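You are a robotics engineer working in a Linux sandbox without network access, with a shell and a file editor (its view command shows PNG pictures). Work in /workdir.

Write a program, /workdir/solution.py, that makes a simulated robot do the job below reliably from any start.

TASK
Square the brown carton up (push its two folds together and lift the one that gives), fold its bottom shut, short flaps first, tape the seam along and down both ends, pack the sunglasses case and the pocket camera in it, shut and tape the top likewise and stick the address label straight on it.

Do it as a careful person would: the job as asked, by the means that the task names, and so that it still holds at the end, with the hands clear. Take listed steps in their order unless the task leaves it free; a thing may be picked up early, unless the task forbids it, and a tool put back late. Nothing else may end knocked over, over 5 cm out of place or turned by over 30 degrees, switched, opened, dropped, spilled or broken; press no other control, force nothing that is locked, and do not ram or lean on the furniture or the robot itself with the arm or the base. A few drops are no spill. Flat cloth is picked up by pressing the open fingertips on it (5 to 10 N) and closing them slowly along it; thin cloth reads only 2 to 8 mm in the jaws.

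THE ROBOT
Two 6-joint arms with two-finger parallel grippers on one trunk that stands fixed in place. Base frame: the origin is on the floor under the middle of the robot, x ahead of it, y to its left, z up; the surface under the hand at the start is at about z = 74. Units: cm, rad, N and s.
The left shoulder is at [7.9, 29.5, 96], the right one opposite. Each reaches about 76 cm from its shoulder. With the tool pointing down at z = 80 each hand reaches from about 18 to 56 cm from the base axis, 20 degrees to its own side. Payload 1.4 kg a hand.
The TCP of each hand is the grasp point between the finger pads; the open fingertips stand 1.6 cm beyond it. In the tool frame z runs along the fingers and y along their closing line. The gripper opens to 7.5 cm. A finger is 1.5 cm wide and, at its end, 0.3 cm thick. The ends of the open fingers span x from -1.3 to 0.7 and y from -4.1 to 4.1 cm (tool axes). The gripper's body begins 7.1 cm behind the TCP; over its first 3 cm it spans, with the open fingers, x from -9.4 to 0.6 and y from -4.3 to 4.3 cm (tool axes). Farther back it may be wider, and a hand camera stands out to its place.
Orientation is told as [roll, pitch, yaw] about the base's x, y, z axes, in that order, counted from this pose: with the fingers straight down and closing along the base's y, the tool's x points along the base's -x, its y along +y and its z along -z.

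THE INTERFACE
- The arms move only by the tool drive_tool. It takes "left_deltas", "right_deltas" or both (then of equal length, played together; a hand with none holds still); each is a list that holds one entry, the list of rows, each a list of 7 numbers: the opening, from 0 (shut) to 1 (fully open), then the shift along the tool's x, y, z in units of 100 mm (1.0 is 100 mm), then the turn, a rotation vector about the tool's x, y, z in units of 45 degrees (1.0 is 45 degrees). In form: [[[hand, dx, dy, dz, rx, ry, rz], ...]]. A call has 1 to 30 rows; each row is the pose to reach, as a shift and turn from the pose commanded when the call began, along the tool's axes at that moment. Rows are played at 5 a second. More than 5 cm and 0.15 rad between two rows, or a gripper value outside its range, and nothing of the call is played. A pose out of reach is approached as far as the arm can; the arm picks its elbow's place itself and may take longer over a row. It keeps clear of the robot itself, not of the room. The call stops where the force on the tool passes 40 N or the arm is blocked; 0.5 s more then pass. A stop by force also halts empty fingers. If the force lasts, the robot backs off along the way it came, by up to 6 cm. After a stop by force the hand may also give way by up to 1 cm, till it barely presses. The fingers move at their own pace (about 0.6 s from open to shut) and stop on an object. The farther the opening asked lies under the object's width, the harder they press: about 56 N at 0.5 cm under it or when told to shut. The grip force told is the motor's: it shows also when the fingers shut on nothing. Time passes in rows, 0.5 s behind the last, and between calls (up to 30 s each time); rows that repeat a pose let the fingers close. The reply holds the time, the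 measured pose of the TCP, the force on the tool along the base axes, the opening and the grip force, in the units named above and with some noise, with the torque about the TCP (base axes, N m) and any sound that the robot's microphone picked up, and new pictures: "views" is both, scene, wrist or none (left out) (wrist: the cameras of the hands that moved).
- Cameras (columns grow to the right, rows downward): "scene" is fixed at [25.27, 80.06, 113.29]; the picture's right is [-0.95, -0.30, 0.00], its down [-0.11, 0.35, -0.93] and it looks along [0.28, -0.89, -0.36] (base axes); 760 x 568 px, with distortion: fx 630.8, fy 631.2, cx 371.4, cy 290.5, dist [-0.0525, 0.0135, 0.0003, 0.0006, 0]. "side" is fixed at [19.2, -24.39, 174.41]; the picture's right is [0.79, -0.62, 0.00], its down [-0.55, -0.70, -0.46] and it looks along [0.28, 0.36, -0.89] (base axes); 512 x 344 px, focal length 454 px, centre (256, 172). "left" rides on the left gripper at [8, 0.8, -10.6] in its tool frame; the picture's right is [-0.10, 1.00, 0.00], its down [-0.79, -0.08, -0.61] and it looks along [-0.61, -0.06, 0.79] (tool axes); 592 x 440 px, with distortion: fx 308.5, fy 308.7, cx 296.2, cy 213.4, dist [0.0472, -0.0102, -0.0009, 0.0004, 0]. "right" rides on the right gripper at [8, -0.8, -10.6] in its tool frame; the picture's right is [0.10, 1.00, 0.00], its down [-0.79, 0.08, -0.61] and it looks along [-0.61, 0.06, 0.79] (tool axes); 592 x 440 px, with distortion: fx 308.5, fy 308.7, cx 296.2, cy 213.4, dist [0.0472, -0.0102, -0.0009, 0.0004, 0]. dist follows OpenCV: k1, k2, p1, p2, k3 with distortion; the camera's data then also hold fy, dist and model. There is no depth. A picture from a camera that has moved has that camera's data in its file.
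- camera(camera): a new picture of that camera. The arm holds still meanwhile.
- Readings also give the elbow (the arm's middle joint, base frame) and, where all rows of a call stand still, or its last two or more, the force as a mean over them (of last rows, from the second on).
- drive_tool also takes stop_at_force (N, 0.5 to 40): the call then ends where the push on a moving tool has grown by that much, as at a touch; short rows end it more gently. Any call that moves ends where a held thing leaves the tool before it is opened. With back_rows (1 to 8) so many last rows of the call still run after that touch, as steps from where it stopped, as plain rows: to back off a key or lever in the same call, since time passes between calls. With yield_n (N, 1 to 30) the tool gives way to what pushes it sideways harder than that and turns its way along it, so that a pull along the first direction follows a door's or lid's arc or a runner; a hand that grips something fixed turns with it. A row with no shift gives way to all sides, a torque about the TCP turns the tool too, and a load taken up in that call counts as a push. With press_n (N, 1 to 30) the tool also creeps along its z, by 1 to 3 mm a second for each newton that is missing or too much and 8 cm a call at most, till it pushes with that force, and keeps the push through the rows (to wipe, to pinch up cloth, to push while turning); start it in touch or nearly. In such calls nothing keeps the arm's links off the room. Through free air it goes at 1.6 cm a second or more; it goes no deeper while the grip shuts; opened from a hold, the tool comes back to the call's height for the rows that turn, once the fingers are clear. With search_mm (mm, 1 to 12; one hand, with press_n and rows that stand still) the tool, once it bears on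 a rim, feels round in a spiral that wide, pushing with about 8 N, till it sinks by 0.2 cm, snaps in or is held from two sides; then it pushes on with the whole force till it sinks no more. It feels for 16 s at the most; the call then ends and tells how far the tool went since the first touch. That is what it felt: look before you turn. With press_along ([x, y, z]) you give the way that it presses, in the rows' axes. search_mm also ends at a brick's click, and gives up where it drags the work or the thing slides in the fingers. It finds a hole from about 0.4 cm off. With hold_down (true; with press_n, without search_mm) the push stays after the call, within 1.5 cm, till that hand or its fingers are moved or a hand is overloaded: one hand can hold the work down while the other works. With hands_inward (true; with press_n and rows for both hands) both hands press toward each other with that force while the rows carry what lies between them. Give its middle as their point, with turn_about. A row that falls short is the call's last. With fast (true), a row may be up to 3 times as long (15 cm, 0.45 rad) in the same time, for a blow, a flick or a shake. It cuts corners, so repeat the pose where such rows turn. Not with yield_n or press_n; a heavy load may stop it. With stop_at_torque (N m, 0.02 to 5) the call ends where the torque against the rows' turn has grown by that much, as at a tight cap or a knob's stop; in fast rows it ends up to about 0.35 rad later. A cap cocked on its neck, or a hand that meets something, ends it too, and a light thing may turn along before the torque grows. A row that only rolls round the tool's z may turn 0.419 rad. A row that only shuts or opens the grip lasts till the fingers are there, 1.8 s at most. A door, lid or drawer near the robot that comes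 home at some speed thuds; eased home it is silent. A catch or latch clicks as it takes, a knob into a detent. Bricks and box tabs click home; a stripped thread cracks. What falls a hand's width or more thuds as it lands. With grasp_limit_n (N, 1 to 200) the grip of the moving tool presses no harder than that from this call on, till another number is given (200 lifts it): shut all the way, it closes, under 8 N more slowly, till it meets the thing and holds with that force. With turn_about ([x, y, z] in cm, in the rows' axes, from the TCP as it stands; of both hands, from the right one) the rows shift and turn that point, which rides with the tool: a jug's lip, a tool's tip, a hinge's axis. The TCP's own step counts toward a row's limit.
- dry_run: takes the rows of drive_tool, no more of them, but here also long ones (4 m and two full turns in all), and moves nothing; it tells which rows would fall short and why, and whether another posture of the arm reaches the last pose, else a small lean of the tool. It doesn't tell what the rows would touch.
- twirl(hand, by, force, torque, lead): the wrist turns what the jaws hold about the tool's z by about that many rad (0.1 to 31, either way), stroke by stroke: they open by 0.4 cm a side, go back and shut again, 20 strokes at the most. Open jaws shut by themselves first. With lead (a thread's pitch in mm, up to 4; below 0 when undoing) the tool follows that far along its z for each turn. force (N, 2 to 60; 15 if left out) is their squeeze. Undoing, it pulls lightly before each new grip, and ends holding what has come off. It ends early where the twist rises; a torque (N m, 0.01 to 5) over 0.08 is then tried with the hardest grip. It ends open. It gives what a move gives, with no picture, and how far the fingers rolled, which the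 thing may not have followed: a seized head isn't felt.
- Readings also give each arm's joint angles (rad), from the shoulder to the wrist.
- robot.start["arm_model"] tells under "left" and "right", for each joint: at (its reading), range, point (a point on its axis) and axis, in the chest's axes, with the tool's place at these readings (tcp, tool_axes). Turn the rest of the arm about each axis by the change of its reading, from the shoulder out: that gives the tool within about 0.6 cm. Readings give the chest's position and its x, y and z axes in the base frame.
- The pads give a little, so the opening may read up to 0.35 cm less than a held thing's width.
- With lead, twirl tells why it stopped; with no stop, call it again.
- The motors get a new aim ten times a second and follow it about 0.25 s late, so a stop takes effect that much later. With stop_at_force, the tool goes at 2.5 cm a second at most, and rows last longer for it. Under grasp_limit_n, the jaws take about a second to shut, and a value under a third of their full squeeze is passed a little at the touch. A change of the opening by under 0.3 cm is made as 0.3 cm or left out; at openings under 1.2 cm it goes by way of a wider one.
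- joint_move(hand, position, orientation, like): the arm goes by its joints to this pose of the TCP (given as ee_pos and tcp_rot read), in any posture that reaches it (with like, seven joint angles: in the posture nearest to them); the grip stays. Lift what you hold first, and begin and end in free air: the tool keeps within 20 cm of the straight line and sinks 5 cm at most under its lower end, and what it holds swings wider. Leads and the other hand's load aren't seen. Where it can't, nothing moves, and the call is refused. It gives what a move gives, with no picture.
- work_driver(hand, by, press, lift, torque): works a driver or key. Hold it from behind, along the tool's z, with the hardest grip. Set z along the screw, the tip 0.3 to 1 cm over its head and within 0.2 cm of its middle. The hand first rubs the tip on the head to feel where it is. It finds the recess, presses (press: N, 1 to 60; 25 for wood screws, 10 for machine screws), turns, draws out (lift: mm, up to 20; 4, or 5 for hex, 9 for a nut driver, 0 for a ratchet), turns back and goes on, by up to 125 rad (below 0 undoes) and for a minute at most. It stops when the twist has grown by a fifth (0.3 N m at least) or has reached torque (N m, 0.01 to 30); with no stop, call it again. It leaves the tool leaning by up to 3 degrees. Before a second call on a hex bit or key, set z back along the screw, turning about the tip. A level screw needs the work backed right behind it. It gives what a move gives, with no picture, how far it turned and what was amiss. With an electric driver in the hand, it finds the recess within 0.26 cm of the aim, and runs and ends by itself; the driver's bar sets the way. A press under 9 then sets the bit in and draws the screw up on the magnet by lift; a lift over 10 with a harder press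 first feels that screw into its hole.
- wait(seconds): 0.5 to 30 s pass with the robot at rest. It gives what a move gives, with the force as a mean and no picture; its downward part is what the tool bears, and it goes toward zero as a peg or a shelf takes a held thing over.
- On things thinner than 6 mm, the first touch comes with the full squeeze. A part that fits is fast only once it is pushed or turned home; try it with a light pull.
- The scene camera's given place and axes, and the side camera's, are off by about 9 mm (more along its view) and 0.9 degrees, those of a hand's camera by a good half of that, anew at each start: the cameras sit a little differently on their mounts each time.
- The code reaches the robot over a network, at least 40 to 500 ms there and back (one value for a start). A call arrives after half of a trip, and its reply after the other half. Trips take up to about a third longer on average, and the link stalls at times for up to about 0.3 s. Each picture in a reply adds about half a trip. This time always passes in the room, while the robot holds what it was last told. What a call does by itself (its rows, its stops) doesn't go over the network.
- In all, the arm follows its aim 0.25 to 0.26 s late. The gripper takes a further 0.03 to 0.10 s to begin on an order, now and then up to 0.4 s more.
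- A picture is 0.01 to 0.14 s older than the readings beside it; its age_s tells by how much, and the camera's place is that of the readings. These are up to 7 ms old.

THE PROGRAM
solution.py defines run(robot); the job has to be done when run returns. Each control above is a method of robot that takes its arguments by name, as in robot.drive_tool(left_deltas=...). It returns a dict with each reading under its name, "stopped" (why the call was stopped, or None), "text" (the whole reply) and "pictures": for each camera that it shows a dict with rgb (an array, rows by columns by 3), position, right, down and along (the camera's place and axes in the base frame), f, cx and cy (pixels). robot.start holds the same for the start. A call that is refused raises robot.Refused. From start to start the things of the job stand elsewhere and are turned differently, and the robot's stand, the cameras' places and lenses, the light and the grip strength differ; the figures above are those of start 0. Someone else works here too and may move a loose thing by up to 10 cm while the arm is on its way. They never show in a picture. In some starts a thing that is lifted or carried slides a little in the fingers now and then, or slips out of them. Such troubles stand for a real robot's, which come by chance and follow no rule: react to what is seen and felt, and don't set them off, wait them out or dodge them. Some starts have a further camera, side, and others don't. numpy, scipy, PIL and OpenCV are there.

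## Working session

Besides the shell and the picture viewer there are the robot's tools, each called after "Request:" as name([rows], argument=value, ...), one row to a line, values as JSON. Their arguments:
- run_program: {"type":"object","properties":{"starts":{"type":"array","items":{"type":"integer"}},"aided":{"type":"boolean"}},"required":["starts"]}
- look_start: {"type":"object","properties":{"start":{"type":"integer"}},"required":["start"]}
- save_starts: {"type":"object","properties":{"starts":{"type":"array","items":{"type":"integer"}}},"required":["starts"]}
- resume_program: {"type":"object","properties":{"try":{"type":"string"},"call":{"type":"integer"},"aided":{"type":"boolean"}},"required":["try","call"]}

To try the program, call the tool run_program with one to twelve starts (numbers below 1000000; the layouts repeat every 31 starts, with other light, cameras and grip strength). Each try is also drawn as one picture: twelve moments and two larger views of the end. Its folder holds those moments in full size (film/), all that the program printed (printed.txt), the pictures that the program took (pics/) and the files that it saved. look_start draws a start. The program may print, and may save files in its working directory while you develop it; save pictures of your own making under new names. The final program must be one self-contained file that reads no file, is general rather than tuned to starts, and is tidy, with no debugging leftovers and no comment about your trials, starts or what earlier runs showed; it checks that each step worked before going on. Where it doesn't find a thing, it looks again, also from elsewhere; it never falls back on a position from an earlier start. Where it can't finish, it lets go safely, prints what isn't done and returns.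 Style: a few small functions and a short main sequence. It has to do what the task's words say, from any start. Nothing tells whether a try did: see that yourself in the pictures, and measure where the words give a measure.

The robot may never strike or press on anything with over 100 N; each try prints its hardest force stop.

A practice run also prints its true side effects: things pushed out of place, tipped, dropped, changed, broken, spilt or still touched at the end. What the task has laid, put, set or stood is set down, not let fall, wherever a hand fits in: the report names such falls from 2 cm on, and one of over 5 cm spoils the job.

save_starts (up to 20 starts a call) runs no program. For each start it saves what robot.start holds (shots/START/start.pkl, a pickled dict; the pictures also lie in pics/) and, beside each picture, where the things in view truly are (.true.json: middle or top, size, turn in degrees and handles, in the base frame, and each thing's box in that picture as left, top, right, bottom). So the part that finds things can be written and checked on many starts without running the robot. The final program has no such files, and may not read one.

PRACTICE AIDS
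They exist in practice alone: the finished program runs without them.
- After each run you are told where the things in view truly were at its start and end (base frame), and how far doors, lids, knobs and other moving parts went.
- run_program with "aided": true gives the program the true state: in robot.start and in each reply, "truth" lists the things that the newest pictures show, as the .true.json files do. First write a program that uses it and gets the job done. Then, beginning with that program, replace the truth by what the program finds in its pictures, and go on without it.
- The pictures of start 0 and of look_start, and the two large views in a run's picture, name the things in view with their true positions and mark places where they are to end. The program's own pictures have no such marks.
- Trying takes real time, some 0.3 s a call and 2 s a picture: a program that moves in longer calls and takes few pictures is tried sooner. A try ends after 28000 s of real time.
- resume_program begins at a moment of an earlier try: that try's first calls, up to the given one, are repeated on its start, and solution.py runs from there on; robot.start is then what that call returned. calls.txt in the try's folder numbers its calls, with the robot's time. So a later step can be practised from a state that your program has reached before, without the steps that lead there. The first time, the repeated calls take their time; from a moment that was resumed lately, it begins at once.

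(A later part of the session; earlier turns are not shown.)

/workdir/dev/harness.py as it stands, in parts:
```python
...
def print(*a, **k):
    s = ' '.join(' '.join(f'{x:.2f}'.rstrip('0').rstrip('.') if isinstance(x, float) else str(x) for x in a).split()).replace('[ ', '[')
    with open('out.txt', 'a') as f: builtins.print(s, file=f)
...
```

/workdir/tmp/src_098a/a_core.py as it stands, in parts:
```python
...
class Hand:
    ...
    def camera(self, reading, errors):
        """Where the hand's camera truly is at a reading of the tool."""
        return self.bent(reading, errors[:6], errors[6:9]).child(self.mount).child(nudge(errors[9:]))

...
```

View /workdir/tmp/unfold_098.png

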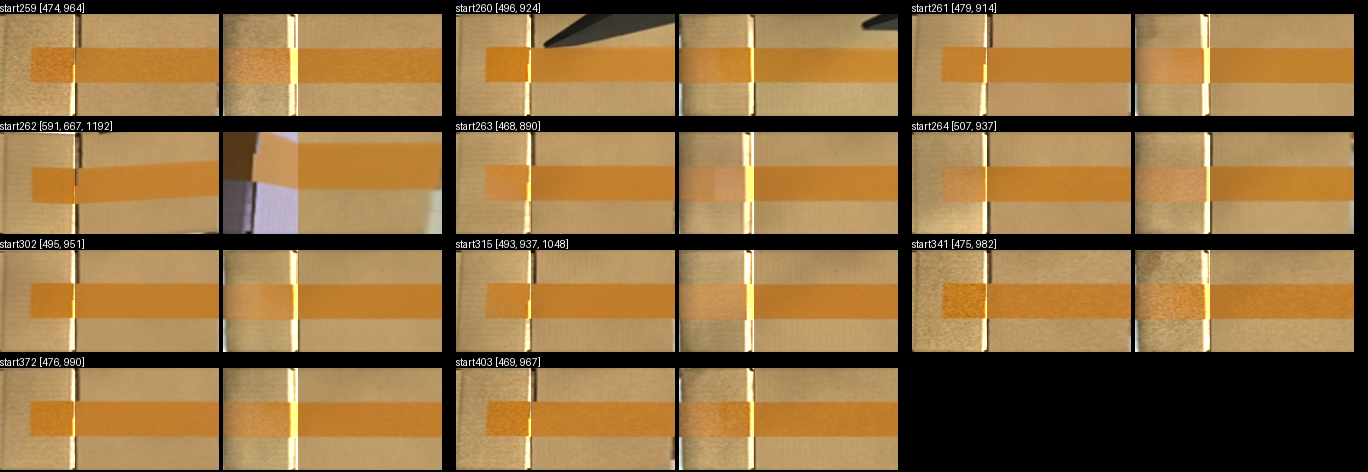

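```bash
cd /workdir && grep -n "def holds" -A14 src/a_core.py; cat dev/harness.py; for r in 259 260 261 263; do echo $r; awk 'NR>=140 && NR<=200{printf "%s ", substr($4,1,1)}' runs/098_start$r/calls.txt; echo; done; awk 'NR>=140 && NR<=200{printf "%s ", substr($4,1,1)}' runs/098_start258/calls.txt
cat > solution.py <<'E'
def run(robot):
    print(robot.start["text"])
    for c in ("scene","side","left","right"):
        robot.camera(camera=c)
E
```

```text
327:    def holds(self, width, within):
328-        """Whether the jaws come to rest on something of this width."""
329-        before = np.inf
330-        while self.opening < before - 0.05:
331-            before = self.opening
332-            self.rig.call("wait", seconds=0.5)
333-        return abs(self.opening - width) < within
334-
335-    def back_off(self, by):
336-        """Stop pushing, without dragging along what the hand touches, and move away."""
337-        self.bias, here = ZERO, Way(self.p, self.way.R)
338-        self.move(here, here, here.shifted(by), step=2)
339-
340-
341-class Rig:

# ======== dev harness
import builtins, pickle, base64, traceback
np.set_printoptions(precision=1, suppress=True, linewidth=250)
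RESUME = None
QUIET = ()
def print(*a, **k):
    s = ' '.join(' '.join(f'{x:.2f}'.rstrip('0').rstrip('.') if isinstance(x, float) else str(x) for x in a).split()).replace('[ ', '[')
    with open('out.txt', 'a') as f: builtins.print(s, file=f)
def enc(o):
    if isinstance(o, tuple) and hasattr(o, '_fields'): return ('@', type(o).__name__, [enc(x) for x in o])
    if isinstance(o, dict): return {k: enc(v) for k, v in o.items()}
    if isinstance(o, (list, tuple)): return type(o)(enc(x) for x in o)
    return o
def dec(o):
    if isinstance(o, tuple) and len(o) == 3 and isinstance(o[0], str) and o[0] == '@': return globals()[o[1]](*[dec(x) for x in o[2]])
    if isinstance(o, dict): return {k: dec(v) for k, v in o.items()}
    if isinstance(o, (list, tuple)): return type(o)(dec(x) for x in o)
    return o
_call = Rig.call
def call(self, name, **kw):
    r = _call(self, name, **kw); self.n += 1
    self.T.update({t['name']: t for t in r.get('truth') or []}); self.fresh = {t['name'] for t in r.get('truth') or []}
    if r.get('stopped') or 'out of reach' in r['text']: print(f'[{self.n}] STOP', r.get('stopped'), [l[:150] for l in r['text'].split('\n') if 'out of reach' in l])
    if r.get('heard') and r['heard'] != 'rip': print(f'[{self.n}] heard', r['heard'])
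    if 'left_ee_pos' in r: self.last = r
    if not MOCK:
        with open('replies.pkl', 'ab') as f: pickle.dump((self.n, {k: v for k, v in r.items() if k != 'pictures'}), f)
        job = self.job
        with open('state.pkl', 'ab') as f: pickle.dump((self.n, enc(dict(T=self.T, hands=[{k: v for k, v in vars(h).items() if k != 'rig'} for h in self.hands], job={k: v for k, v in vars(job).items() if k not in ('rig', 'pictures')}))), f)
    return r
Rig.call = call; Rig.n = 0; Rig.last = {}; Rig.fresh = (); Rig.T = {}; MOCK = False
def brief(T):
    c = T.get('brown carton'); o = []
    if c: o.append(f"C{c['centre']}y{c['yaw']:.0f}t{c['tilt']}".replace(' ', ''))
    for n, t in sorted(T.items()):
        if 'now' in t and abs(t['now']) > 0.5 and n.split()[2:] not in (['back', 'wall'], ['right', 'wall']): o.append(''.join(w[0] for w in n.split()[2:]) + f"={t['now']:.0f}")
    return ' '.join(o)
def note(self, tag, *a):
    g = self.rig
    if MOCK or tag in QUIET: return
    if tag == 'roll': return print(f'[{g.n}]', *a, gunerr(g), brief(g.T).split()[0], 'RIP' * ('rip' in (g.last.get('heard') or '')))
    print(f'[{g.n}]', tag, *a, *[f"{h.name[0].upper()}{h.p}e{h.way.p - h.p}" + (f'w{h.opening}' if h.way.grip == 0 and h.opening > 0.05 else '') for h in g.hands if not (resting(h) or h.aside)], gunerr(g), brief(g.T), 'RIP' * ('rip' in (g.last.get('heard') or '')))
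def gunerr(g):
    h = g.left
    if norm(h.point) < 10 or 'blue tape gun' not in g.fresh: return ''
    return f"g{np.array(g.T['blue tape gun']['centre']) - (h.p - h.R @ GUN_AXES @ ROLLER)}"
def wall(T, k): return np.array(T['brown carton' + k]['centre'])
NAMES = {'case': 'sunglasses case', 'camera': 'pocket camera', 'label': 'address label', 'tape gun': 'blue tape gun'}
def true_frame(T, what):
    if what in NAMES: t = T[NAMES[what]]; return level(*t['centre'], t['yaw'] + 90 * (what != 'tape gun'))
    if what == 'tray': return true_frame(T, 'case').moved(4.5)
    if what == 'lying carton': t = T['brown carton']; return level(*t['centre'], t['yaw'] + 90)
    if abs(wall(T, '')[2] - wall(T, ' back wall')[2]) > 7: return level(*(wall(T, '') + wall(T, ' back wall')) / 2, wrap(T['brown carton']['yaw'] + 90, 180))
    a, b = wall(T, ' left wall'), wall(T, ' right wall'); return level(*(a + b) / 2, wrap(heading(a - b) - 90, 180))
class TrueJob(Job):
    note = note
    def __init__(s, robot):
        pic = dict(position=[0, 0, 0], right=X, down=Y, along=Z)
        fake = type('F', (), dict(start=dict(pictures=dict(left=pic, right=pic), **{n + k: v for n in ('left', 'right') for k, v in (('_ee_pos', [30, 0, 100]), ('_tcp_rot', [0, 0, 0]), ('_gripper_width', 7.5))})))
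        Job.__init__(s, fake if RESUME else robot); s.rig.robot = robot; s.rig.job = s; s.rig.T = {t['name']: t for t in robot.start.get('truth') or []}; s.gauge = ZERO; s.done = 0
        if RESUME:
            s.rig.n, st = min(pickle.loads(base64.b64decode(RESUME)), key=lambda r: abs(r[0] - robot.start['clock']))[1]; st = dec(st); s.rig.T = {**st['T'], **s.rig.T}; vars(s).update(st['job'])
            for h, d in zip(s.rig.hands, st['hands']): vars(h).update(d)
    def seen(s, what, frame, numbers, share, views, model):
        try:
            t = true_frame(s.rig.T, what)
            if what == 'lying carton' and not s.gauge.any(): s.gauge = frame.p - t.p
            err = f'err{(frame.p - t.p - s.gauge)[:2]}{wrap(frame.yaw - t.yaw, 180):.0f}'
        except KeyError: err = ''
        if 'seen' not in QUIET or share < 0.6: print(f'[{s.rig.n}] seen', what, frame.p[:2], round(frame.yaw), np.round(numbers) if len(numbers) else '', f'q{share * 100:.0f}', err)
        ims = []
        for v in views:
            P = model(frame, *numbers); E = v.edges(P, 3); im = v.rgb.copy()
            for p, w in zip(v.project(E.mix @ corners_of(P)), E.weight): cv2.circle(im, tuple(np.int32(np.clip(p, -999, 999) * 16).tolist()), 22, (0, 255, 0) if w > 0 else (255, 0, 0), -1, cv2.LINE_AA, 4)
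            ims.append(im)
        with open('views.pkl', 'ab') as f: pickle.dump((s.rig.n, what, enc(frame), numbers, share, dict(s.rig.T), [dict(jpg=cv2.imencode('.png', v.rgb)[1], camera=enc(v.camera), focal=v.focal, centre=v.centre, grey=v.hand.grey) for v in views]), f)
        cv2.imwrite(f'seen_{s.rig.n:03}.jpg', np.hstack(ims)[:, :, ::-1])
    def where(s, name):
        t = s.rig.T.get(NAMES[name]); return f"{t['centre']}y{t['yaw']:.0f}t{t['tilt']}" if t else ''
    def lab(s):
        t = s.rig.T.get('address label'); return f"{t['centre']} y{t['yaw']} t{t['tilt']} {t.get('foot_top_z')}" if t else ''
    def snap(s, *names):
        for c in names: s.rig.call('camera', camera=c)
def run(robot):
    job = TrueJob(robot)
    try: experiment(job)
    except Exception: print(' | '.join(traceback.format_exc().split('\n')[-7:][::-1]))
def step(job, f, *a):
    f(job, *a); job.note('== ' + f.__name__)
259
d d w c c d d d d w d d d d d d w c c d d d d w w d d d d d d w c c d d d d d d d d d d d d d d d w d d d d d w c c d d d 
260
d d d d d d w d d d d w c c d d d d w d d d d d d w c c d d d d w w d d d d d d w c c d d d d w w w d d d d d d w c c d d 
261
d w c c d d d d w w d d d d d d w c c d d d d w w w d d d d d d w c c d d d d d d d d d d d d d d d w d d d d d w c c d d 
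263
w w d d d d d d w c c d d d d w w w d d d d d d w c c d d d d d d d d d d d d d d d w d d d d d w c c d d d d w d d d d d 
d d d d d w c c d d d d w w d d d d d d w c c d w c d d d d d w w w d d d d d d w c c d w c d d d d d d d d d d d d d d d 
```

Request:
resume_program(try="098_start258", call=173)

```text
start 258: the program ran to its end; ended at 299 s after 4 calls; force stops 0; side effects: parcel right bottom is still touched; picture: runs/099_start258/film.png
truly, at the start (base frame, cm): brown carton middle [53.3, 24.8, 74.2], turned -79.0 degrees; sunglasses case middle [56.9, -15.1, 77.1], turned -179.0 degrees; brown carton inside top [48.9, 24.0, 81.3], turned -79.0 degrees; pocket camera middle [56.8, -6.8, 76.9], turned -179.0 degrees; address label middle [57.1, -26.9, 82.7], turned -179.0 degrees; brown carton front bottom flap middle [44.8, 23.2, 74.2], turned to 0.0 degrees (shut 90.0, open 0.0); brown carton back bottom flap middle [47.4, 9.5, 75.1], turned to 0.0 degrees (shut 90.0, open 0.0); brown carton left bottom flap middle [44.6, 26.3, 74.8], turned to 0.0 degrees (shut 90.0, open 0.0); brown carton right bottom flap middle [48.3, 6.6, 74.4], turned to -0.0 degrees (shut 90.0, open 0.0); brown carton back wall middle [55.8, 11.1, 75.1], turned to 178.0 degrees (shut 90.0, open 0.0); brown carton left wall middle [52.7, 27.8, 74.8], turned to 2.0 degrees (shut 90.0, open 0.0); brown carton right wall middle [56.4, 8.1, 74.4], turned to 2.0 degrees (shut 90.0, open 0.0); label feeder middle [57.2, -29.5, 78.9], turned -179.0 degrees; brown carton left top flap middle [60.8, 29.3, 74.8], turned to 0.0 degrees (shut 90.0, open 0.0); brown carton front top flap middle [61.8, 26.4, 74.2], turned to 0.0 degrees (shut 90.0, open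 0.0); brown carton back top flap middle [64.3, 12.7, 75.1], turned to 0.0 degrees (shut 90.0, open 0.0)
truly, at the end (base frame, cm): brown carton middle [38.5, 9.5, 85.8], turned -81.0 degrees; sunglasses case middle [56.9, -15.1, 77.1], turned -179.0 degrees; brown carton inside top [45.4, 10.6, 90.4], turned -81.0 degrees; pocket camera middle [56.8, -6.8, 76.9], turned -179.0 degrees; address label middle [57.1, -26.9, 82.7], turned -179.0 degrees; brown carton right bottom flap middle [47.0, 0.4, 94.1], turned to 13.6 degrees (shut 90.0, open 0.0); brown carton front bottom flap middle [38.1, 9.4, 94.4], turned to -1.4 degrees (shut 90.0, open 0.0); brown carton right wall middle [47.3, -0.4, 86.0], turned to 81.6 degrees (shut 90.0, open 0.0); brown carton back bottom flap middle [52.5, 9.8, 94.8], turned to 0.8 degrees (shut 90.0, open 0.0); brown carton back wall middle [52.8, 9.8, 86.2], turned to 98.4 degrees (shut 90.0, open 0.0); brown carton left bottom flap middle [43.8, 18.8, 94.1], turned to 13.4 degrees (shut 90.0, open 0.0); brown carton right top flap middle [47.5, 1.0, 78.0], turned to 22.8 degrees (shut 90.0, open 0.0); brown carton front top flap middle [36.2, 9.1, 78.1], turned to -44.3 degrees (shut 90.0, open 0.0); brown carton left wall middle [44.0, 19.7, 85.9], turned to 81.6 degrees (shut 90.0, open 0.0); brown carton back top flap middle [53.1, 9.8, 77.5], turned to -0.9 degrees (shut 90.0, open 0.0); brown carton left top flap middle [44.3, 19.7, 77.7], turned to 0.4 degrees (shut 90.0, open 0.0)
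truly, parts that move: brown carton front bottom flap turns from 90 (shut) to 0 (open) degrees: 0 at the start, -5.4 to 0.2 on the way, -1.4 at the end; brown carton back bottom flap turns from 90 (shut) to 0 (open) degrees: 0 at the start, -7 to 1 on the way, 0.8 at the end; brown carton left bottom flap turns from 90 (shut) to 0 (open) degrees: 0 at the start, 0 to 32.1 on the way, 13.4 at the end; brown carton right bottom flap turns from 90 (shut) to 0 (open) degrees: -0 at the start, -0 to 13.6 on the way, 13.6 at the end; brown carton back wall turns from 90 (shut) to 0 (open) degrees: 178 at the start, 45 to 178 on the way, 98.4 at the end; brown carton left wall turns from 90 (shut) to 0 (open) degrees: 2 at the start, 2 to 135 on the way, 81.6 at the end; brown carton right wall turns from 90 (shut) to 0 (open) degrees: 2 at the start, 2 to 135 on the way, 81.6 at the end; brown carton left top flap turns from 90 (shut) to 0 (open) degrees: 0 at the start, 0 to 1.3 on the way, 0.4 at the end
clock: 298.2
left_ee_pos: [43.36, 0.49, 97.36]
left_tcp_rot: [-0.306, -0.512, 0.154]
left_contact_force: [-0.1, -1.7, 1.5]
left_mean force: [0.66, -1.26, 0.84]
left_torque: [0.17, 0.02, 0.04]
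left_gripper_width: 0.29
left_grip_force: 22.3
left_joint angles: [0.656, 0.391, 0.0, 1.454, 0.723, 1.703, 0.691]
left_elbow: [15.52, 22.59, 120.41]
right_ee_pos: [27.97, -34.71, 108.63]
right_tcp_rot: [0.063, -0.419, -0.264]
right_contact_force: [0.3, 0.3, 0.2]
right_mean force: [0.51, 0.38, 0.66]
right_torque: [-0.01, -0.02, 0.0]
right_gripper_width: 7.5
right_grip_force: 0.1
right_joint angles: [-0.257, -0.305, 0.0, 1.658, 1.368, 1.51, 0.007]
right_elbow: [0.31, -28.5, 121.19]
chest position: [-0.0, -0.0, 96.02]
chest axes: [[1.0, 0.0, 0.0], [0.0, 1.0, 0.0], [0.0, 0.0, 1.0]]
```

Request:
resume_program(try="098_start258", call=153)

```text
start 258: the program ran to its end; ended at 271 s after 4 calls; force stops 0; side effects: parcel left bottom is still touched; picture: runs/100_start258/film.png
truly, at the start (base frame, cm): brown carton middle [53.3, 24.8, 74.2], turned -79.0 degrees; sunglasses case middle [56.9, -15.1, 77.1], turned -179.0 degrees; brown carton inside top [48.9, 24.0, 81.3], turned -79.0 degrees; pocket camera middle [56.8, -6.8, 76.9], turned -179.0 degrees; address label middle [57.1, -26.9, 82.7], turned -179.0 degrees; brown carton front bottom flap middle [44.8, 23.2, 74.2], turned to 0.0 degrees (shut 90.0, open 0.0); brown carton back bottom flap middle [47.4, 9.5, 75.1], turned to 0.0 degrees (shut 90.0, open 0.0); brown carton left bottom flap middle [44.6, 26.3, 74.8], turned to 0.0 degrees (shut 90.0, open 0.0); brown carton right bottom flap middle [48.3, 6.6, 74.4], turned to -0.0 degrees (shut 90.0, open 0.0); brown carton back wall middle [55.8, 11.1, 75.1], turned to 178.0 degrees (shut 90.0, open 0.0); brown carton left wall middle [52.7, 27.8, 74.8], turned to 2.0 degrees (shut 90.0, open 0.0); brown carton right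 wall middle [56.4, 8.1, 74.4], turned to 2.0 degrees (shut 90.0, open 0.0); label feeder middle [57.2, -29.5, 78.9], turned -179.0 degrees; brown carton left top flap middle [60.8, 29.3, 74.8], turned to 0.0 degrees (shut 90.0, open 0.0); brown carton front top flap middle [61.8, 26.4, 74.2], turned to 0.0 degrees (shut 90.0, open 0.0); brown carton back top flap middle [64.3, 12.7, 75.1], turned to 0.0 degrees (shut 90.0, open 0.0)
truly, at the end (base frame, cm): brown carton middle [36.0, 10.3, 86.2], turned -89.0 degrees; sunglasses case middle [56.9, -15.1, 77.1], turned -179.0 degrees; pocket camera middle [56.8, -6.8, 76.9], turned -179.0 degrees; address label middle [57.1, -26.9, 82.7], turned -179.0 degrees; brown carton left bottom flap middle [43.0, 19.7, 94.4], turned to 14.2 degrees (shut 90.0, open 0.0); brown carton front bottom flap middle [36.0, 10.2, 94.8], turned to 0.2 degrees (shut 90.0, open 0.0); brown carton left wall middle [42.9, 20.6, 86.3], turned to 89.5 degrees (shut 90.0, open 0.0); brown carton back bottom flap middle [50.3, 10.5, 94.8], turned to 0.9 degrees (shut 90.0, open 0.0); brown carton back wall middle [50.4, 10.5, 86.2], turned to 90.5 degrees (shut 90.0, open 0.0); brown carton left top flap middle [42.9, 20.6, 78.0], turned to 1.3 degrees (shut 90.0, open 0.0); brown carton right bottom flap middle [43.4, 0.2, 94.4], turned to -0.0 degrees (shut 90.0, open 0.0); brown carton front top flap middle [36.0, 10.3, 77.6], turned to 0.7 degrees (shut 90.0, open 0.0); brown carton right wall middle [43.4, 0.2, 86.1], turned to 89.5 degrees (shut 90.0, open 0.0); brown carton back top flap middle [50.4, 10.6, 77.6], turned to 0.1 degrees (shut 90.0, open 0.0); brown carton right top flap middle [43.4, 0.3, 77.9], turned to -0.0 degrees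 (shut 90.0, open 0.0); blue tape gun middle [54.5, 46.2, 78.1], turned 0.0 degrees
truly, parts that move: brown carton front bottom flap turns from 90 (shut) to 0 (open) degrees: 0 at the start, 0 to 0.2 on the way, 0.2 at the end; brown carton back bottom flap turns from 90 (shut) to 0 (open) degrees: 0 at the start, -7 to 1 on the way, 0.9 at the end; brown carton left bottom flap turns from 90 (shut) to 0 (open) degrees: 0 at the start, 0 to 14.2 on the way, 14.2 at the end; brown carton right bottom flap turns from 90 (shut) to 0 (open) degrees: -0 at the start, -0 to -0 on the way, -0 at the end; brown carton back wall turns from 90 (shut) to 0 (open) degrees: 178 at the start, 45 to 178 on the way, 90.5 at the end; brown carton left wall turns from 90 (shut) to 0 (open) degrees: 2 at the start, 2 to 135 on the way, 89.5 at the end; brown carton right wall turns from 90 (shut) to 0 (open) degrees: 2 at the start, 2 to 135 on the way, 89.5 at the end; brown carton left top flap turns from 90 (shut) to 0 (open) degrees: 0 at the start, 0 to 1.3 on the way, 1.3 at the end
clock: 270.0
left_ee_pos: [40.21, 18.72, 96.81]
left_tcp_rot: [0.324, -0.646, -0.166]
left_contact_force: [-0.5, -0.1, 1.6]
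left_mean force: [0.32, 0.24, 0.87]
left_torque: [-0.11, 0.06, 0.0]
left_gripper_width: 0.31
left_grip_force: 22.7
left_joint angles: [0.515, 0.037, 0.0, 1.929, 0.663, 2.087, 0.319]
left_elbow: [8.62, 28.49, 122.41]
right_ee_pos: [28.06, -34.7, 108.64]
right_tcp_rot: [0.065, -0.419, -0.265]
right_contact_force: [0.3, 0.3, 0.0]
right_mean force: [0.43, 0.39, 0.5]
right_torque: [-0.01, -0.01, 0.01]
right_gripper_width: 7.5
right_grip_force: 0.1
right_joint angles: [-0.257, -0.302, 0.0, 1.656, 1.368, 1.51, 0.009]
right_elbow: [0.31, -28.5, 121.19]
chest position: [-0.0, -0.0, 96.02]
chest axes: [[1.0, 0.0, 0.0], [0.0, 1.0, 0.0], [0.0, 0.0, 1.0]]
```

Request:
resume_program(try="098_start258", call=154)

```text
start 258: the program ran to its end; ended at 274 s after 4 calls; force stops 0; side effects: parcel left bottom is still touched; parcel front bottom is still touched; picture: runs/101_start258/film.png
truly, at the start (base frame, cm): brown carton middle [53.3, 24.8, 74.2], turned -79.0 degrees; sunglasses case middle [56.9, -15.1, 77.1], turned -179.0 degrees; brown carton inside top [48.9, 24.0, 81.3], turned -79.0 degrees; pocket camera middle [56.8, -6.8, 76.9], turned -179.0 degrees; address label middle [57.1, -26.9, 82.7], turned -179.0 degrees; brown carton front bottom flap middle [44.8, 23.2, 74.2], turned to 0.0 degrees (shut 90.0, open 0.0); brown carton back bottom flap middle [47.4, 9.5, 75.1], turned to 0.0 degrees (shut 90.0, open 0.0); brown carton left bottom flap middle [44.6, 26.3, 74.8], turned to 0.0 degrees (shut 90.0, open 0.0); brown carton right bottom flap middle [48.3, 6.6, 74.4], turned to -0.0 degrees (shut 90.0, open 0.0); brown carton back wall middle [55.8, 11.1, 75.1], turned to 178.0 degrees (shut 90.0, open 0.0); brown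 carton left wall middle [52.7, 27.8, 74.8], turned to 2.0 degrees (shut 90.0, open 0.0); brown carton right wall middle [56.4, 8.1, 74.4], turned to 2.0 degrees (shut 90.0, open 0.0); label feeder middle [57.2, -29.5, 78.9], turned -179.0 degrees; brown carton left top flap middle [60.8, 29.3, 74.8], turned to 0.0 degrees (shut 90.0, open 0.0); brown carton front top flap middle [61.8, 26.4, 74.2], turned to 0.0 degrees (shut 90.0, open 0.0); brown carton back top flap middle [64.3, 12.7, 75.1], turned to 0.0 degrees (shut 90.0, open 0.0)
truly, at the end (base frame, cm): brown carton middle [41.3, 9.6, 83.5], turned -77.0 degrees; sunglasses case middle [56.9, -15.1, 77.1], turned -179.0 degrees; brown carton inside top [46.8, 9.1, 89.8], turned -77.0 degrees; pocket camera middle [56.8, -6.8, 76.9], turned -179.0 degrees; address label middle [57.1, -26.9, 82.7], turned -179.0 degrees; brown carton left bottom flap middle [44.2, 15.1, 94.7], turned to 32.1 degrees (shut 90.0, open 0.0); brown carton front bottom flap middle [38.7, 6.8, 91.2], turned to -5.4 degrees (shut 90.0, open 0.0); brown carton left wall middle [46.0, 19.4, 88.3], turned to 84.0 degrees (shut 90.0, open 0.0); brown carton back bottom flap middle [52.7, 7.3, 95.4], turned to 0.8 degrees (shut 90.0, open 0.0); brown carton back wall middle [55.0, 10.1, 87.6], turned to 96.0 degrees (shut 90.0, open 0.0); brown carton front top flap middle [39.2, 10.8, 77.8], turned to -91.4 degrees (shut 90.0, open 0.0); brown carton right bottom flap middle [48.1, -2.4, 90.3], turned to -0.0 degrees (shut 90.0, open 0.0); brown carton left top flap middle [48.2, 22.0, 80.7], turned to 1.3 degrees (shut 90.0, open 0.0); brown carton right wall middle [50.3, 0.3, 82.8], turned to 84.0 degrees (shut 90.0, open 0.0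); brown carton back top flap middle [57.5, 12.8, 79.8], turned to -3.3 degrees (shut 90.0, open 0.0); brown carton right top flap middle [51.8, 5.1, 77.3], turned to 50.6 degrees (shut 90.0, open 0.0)
truly, parts that move: brown carton front bottom flap turns from 90 (shut) to 0 (open) degrees: 0 at the start, -5.4 to 0.2 on the way, -5.4 at the end; brown carton back bottom flap turns from 90 (shut) to 0 (open) degrees: 0 at the start, 0 to 0.9 on the way, 0.8 at the end; brown carton left bottom flap turns from 90 (shut) to 0 (open) degrees: 0 at the start, 0 to 32.1 on the way, 32.1 at the end; brown carton right bottom flap turns from 90 (shut) to 0 (open) degrees: -0 at the start, -0 to -0 on the way, -0 at the end; brown carton back wall turns from 90 (shut) to 0 (open) degrees: 178 at the start, 90.5 to 178 on the way, 96 at the end; brown carton left wall turns from 90 (shut) to 0 (open) degrees: 2 at the start, 2 to 89.5 on the way, 84 at the end; brown carton right wall turns from 90 (shut) to 0 (open) degrees: 2 at the start, 2 to 89.5 on the way, 84 at the end; brown carton left top flap turns from 90 (shut) to 0 (open) degrees: 0 at the start, 0 to 1.3 on the way, 1.3 at the end
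clock: 272.8
left_ee_pos: [40.94, 13.06, 95.52]
left_tcp_rot: [1.16, -0.464, -0.572]
left_contact_force: [-2.6, -0.4, 8.6]
left_torque: [-1.23, 0.16, -0.27]
left_gripper_width: 0.7
left_grip_force: 21.6
left_joint angles: [0.834, 0.644, 0.0, 1.424, 1.253, 2.772, 0.691]
left_elbow: [18.0, 16.81, 117.1]
right_ee_pos: [28.08, -34.71, 108.64]
right_tcp_rot: [0.065, -0.419, -0.265]
right_contact_force: [0.4, -0.2, 0.3]
right_torque: [0.0, 0.01, 0.0]
right_gripper_width: 7.5
right_grip_force: 0.0
right_joint angles: [-0.257, -0.302, 0.0, 1.656, 1.368, 1.51, 0.009]
right_elbow: [0.31, -28.48, 121.2]
left joints allow a turn about the tool's z of: [2.793, -1.396]
chest position: [-0.01, -0.01, 96.02]
chest axes: [[1.0, 0.0, 0.0001], [0.0, 1.0, 0.0001], [-0.0001, -0.0001, 1.0]]
```

```bash
cd /workdir && cp tmp/solution_098.py solution.py; ls runs | tail -3; python3 - <<'E'
import glob,cv2,numpy as np
rows=[]
for d in ('100','101'):
    fs=sorted(glob.glob(f'runs/{d}_start258/pics/*.png'))
    print(fs)
    ims=[cv2.resize(cv2.imread([f for f in fs if c in f][-1]),(640,478)) for c in ('scene','left','right')]
    rows.append(np.hstack(ims))
cv2.imwrite('tmp/m.png',np.vstack(rows))
E
```

```text
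099_start258
100_start258
101_start258
['runs/100_start258/pics/186_scene.png', 'runs/100_start258/pics/187_side.png', 'runs/100_start258/pics/188_left.png', 'runs/100_start258/pics/189_right.png']
['runs/101_start258/pics/188_scene.png', 'runs/101_start258/pics/189_side.png', 'runs/101_start258/pics/190_left.png', 'runs/101_start258/pics/191_right.png']
```

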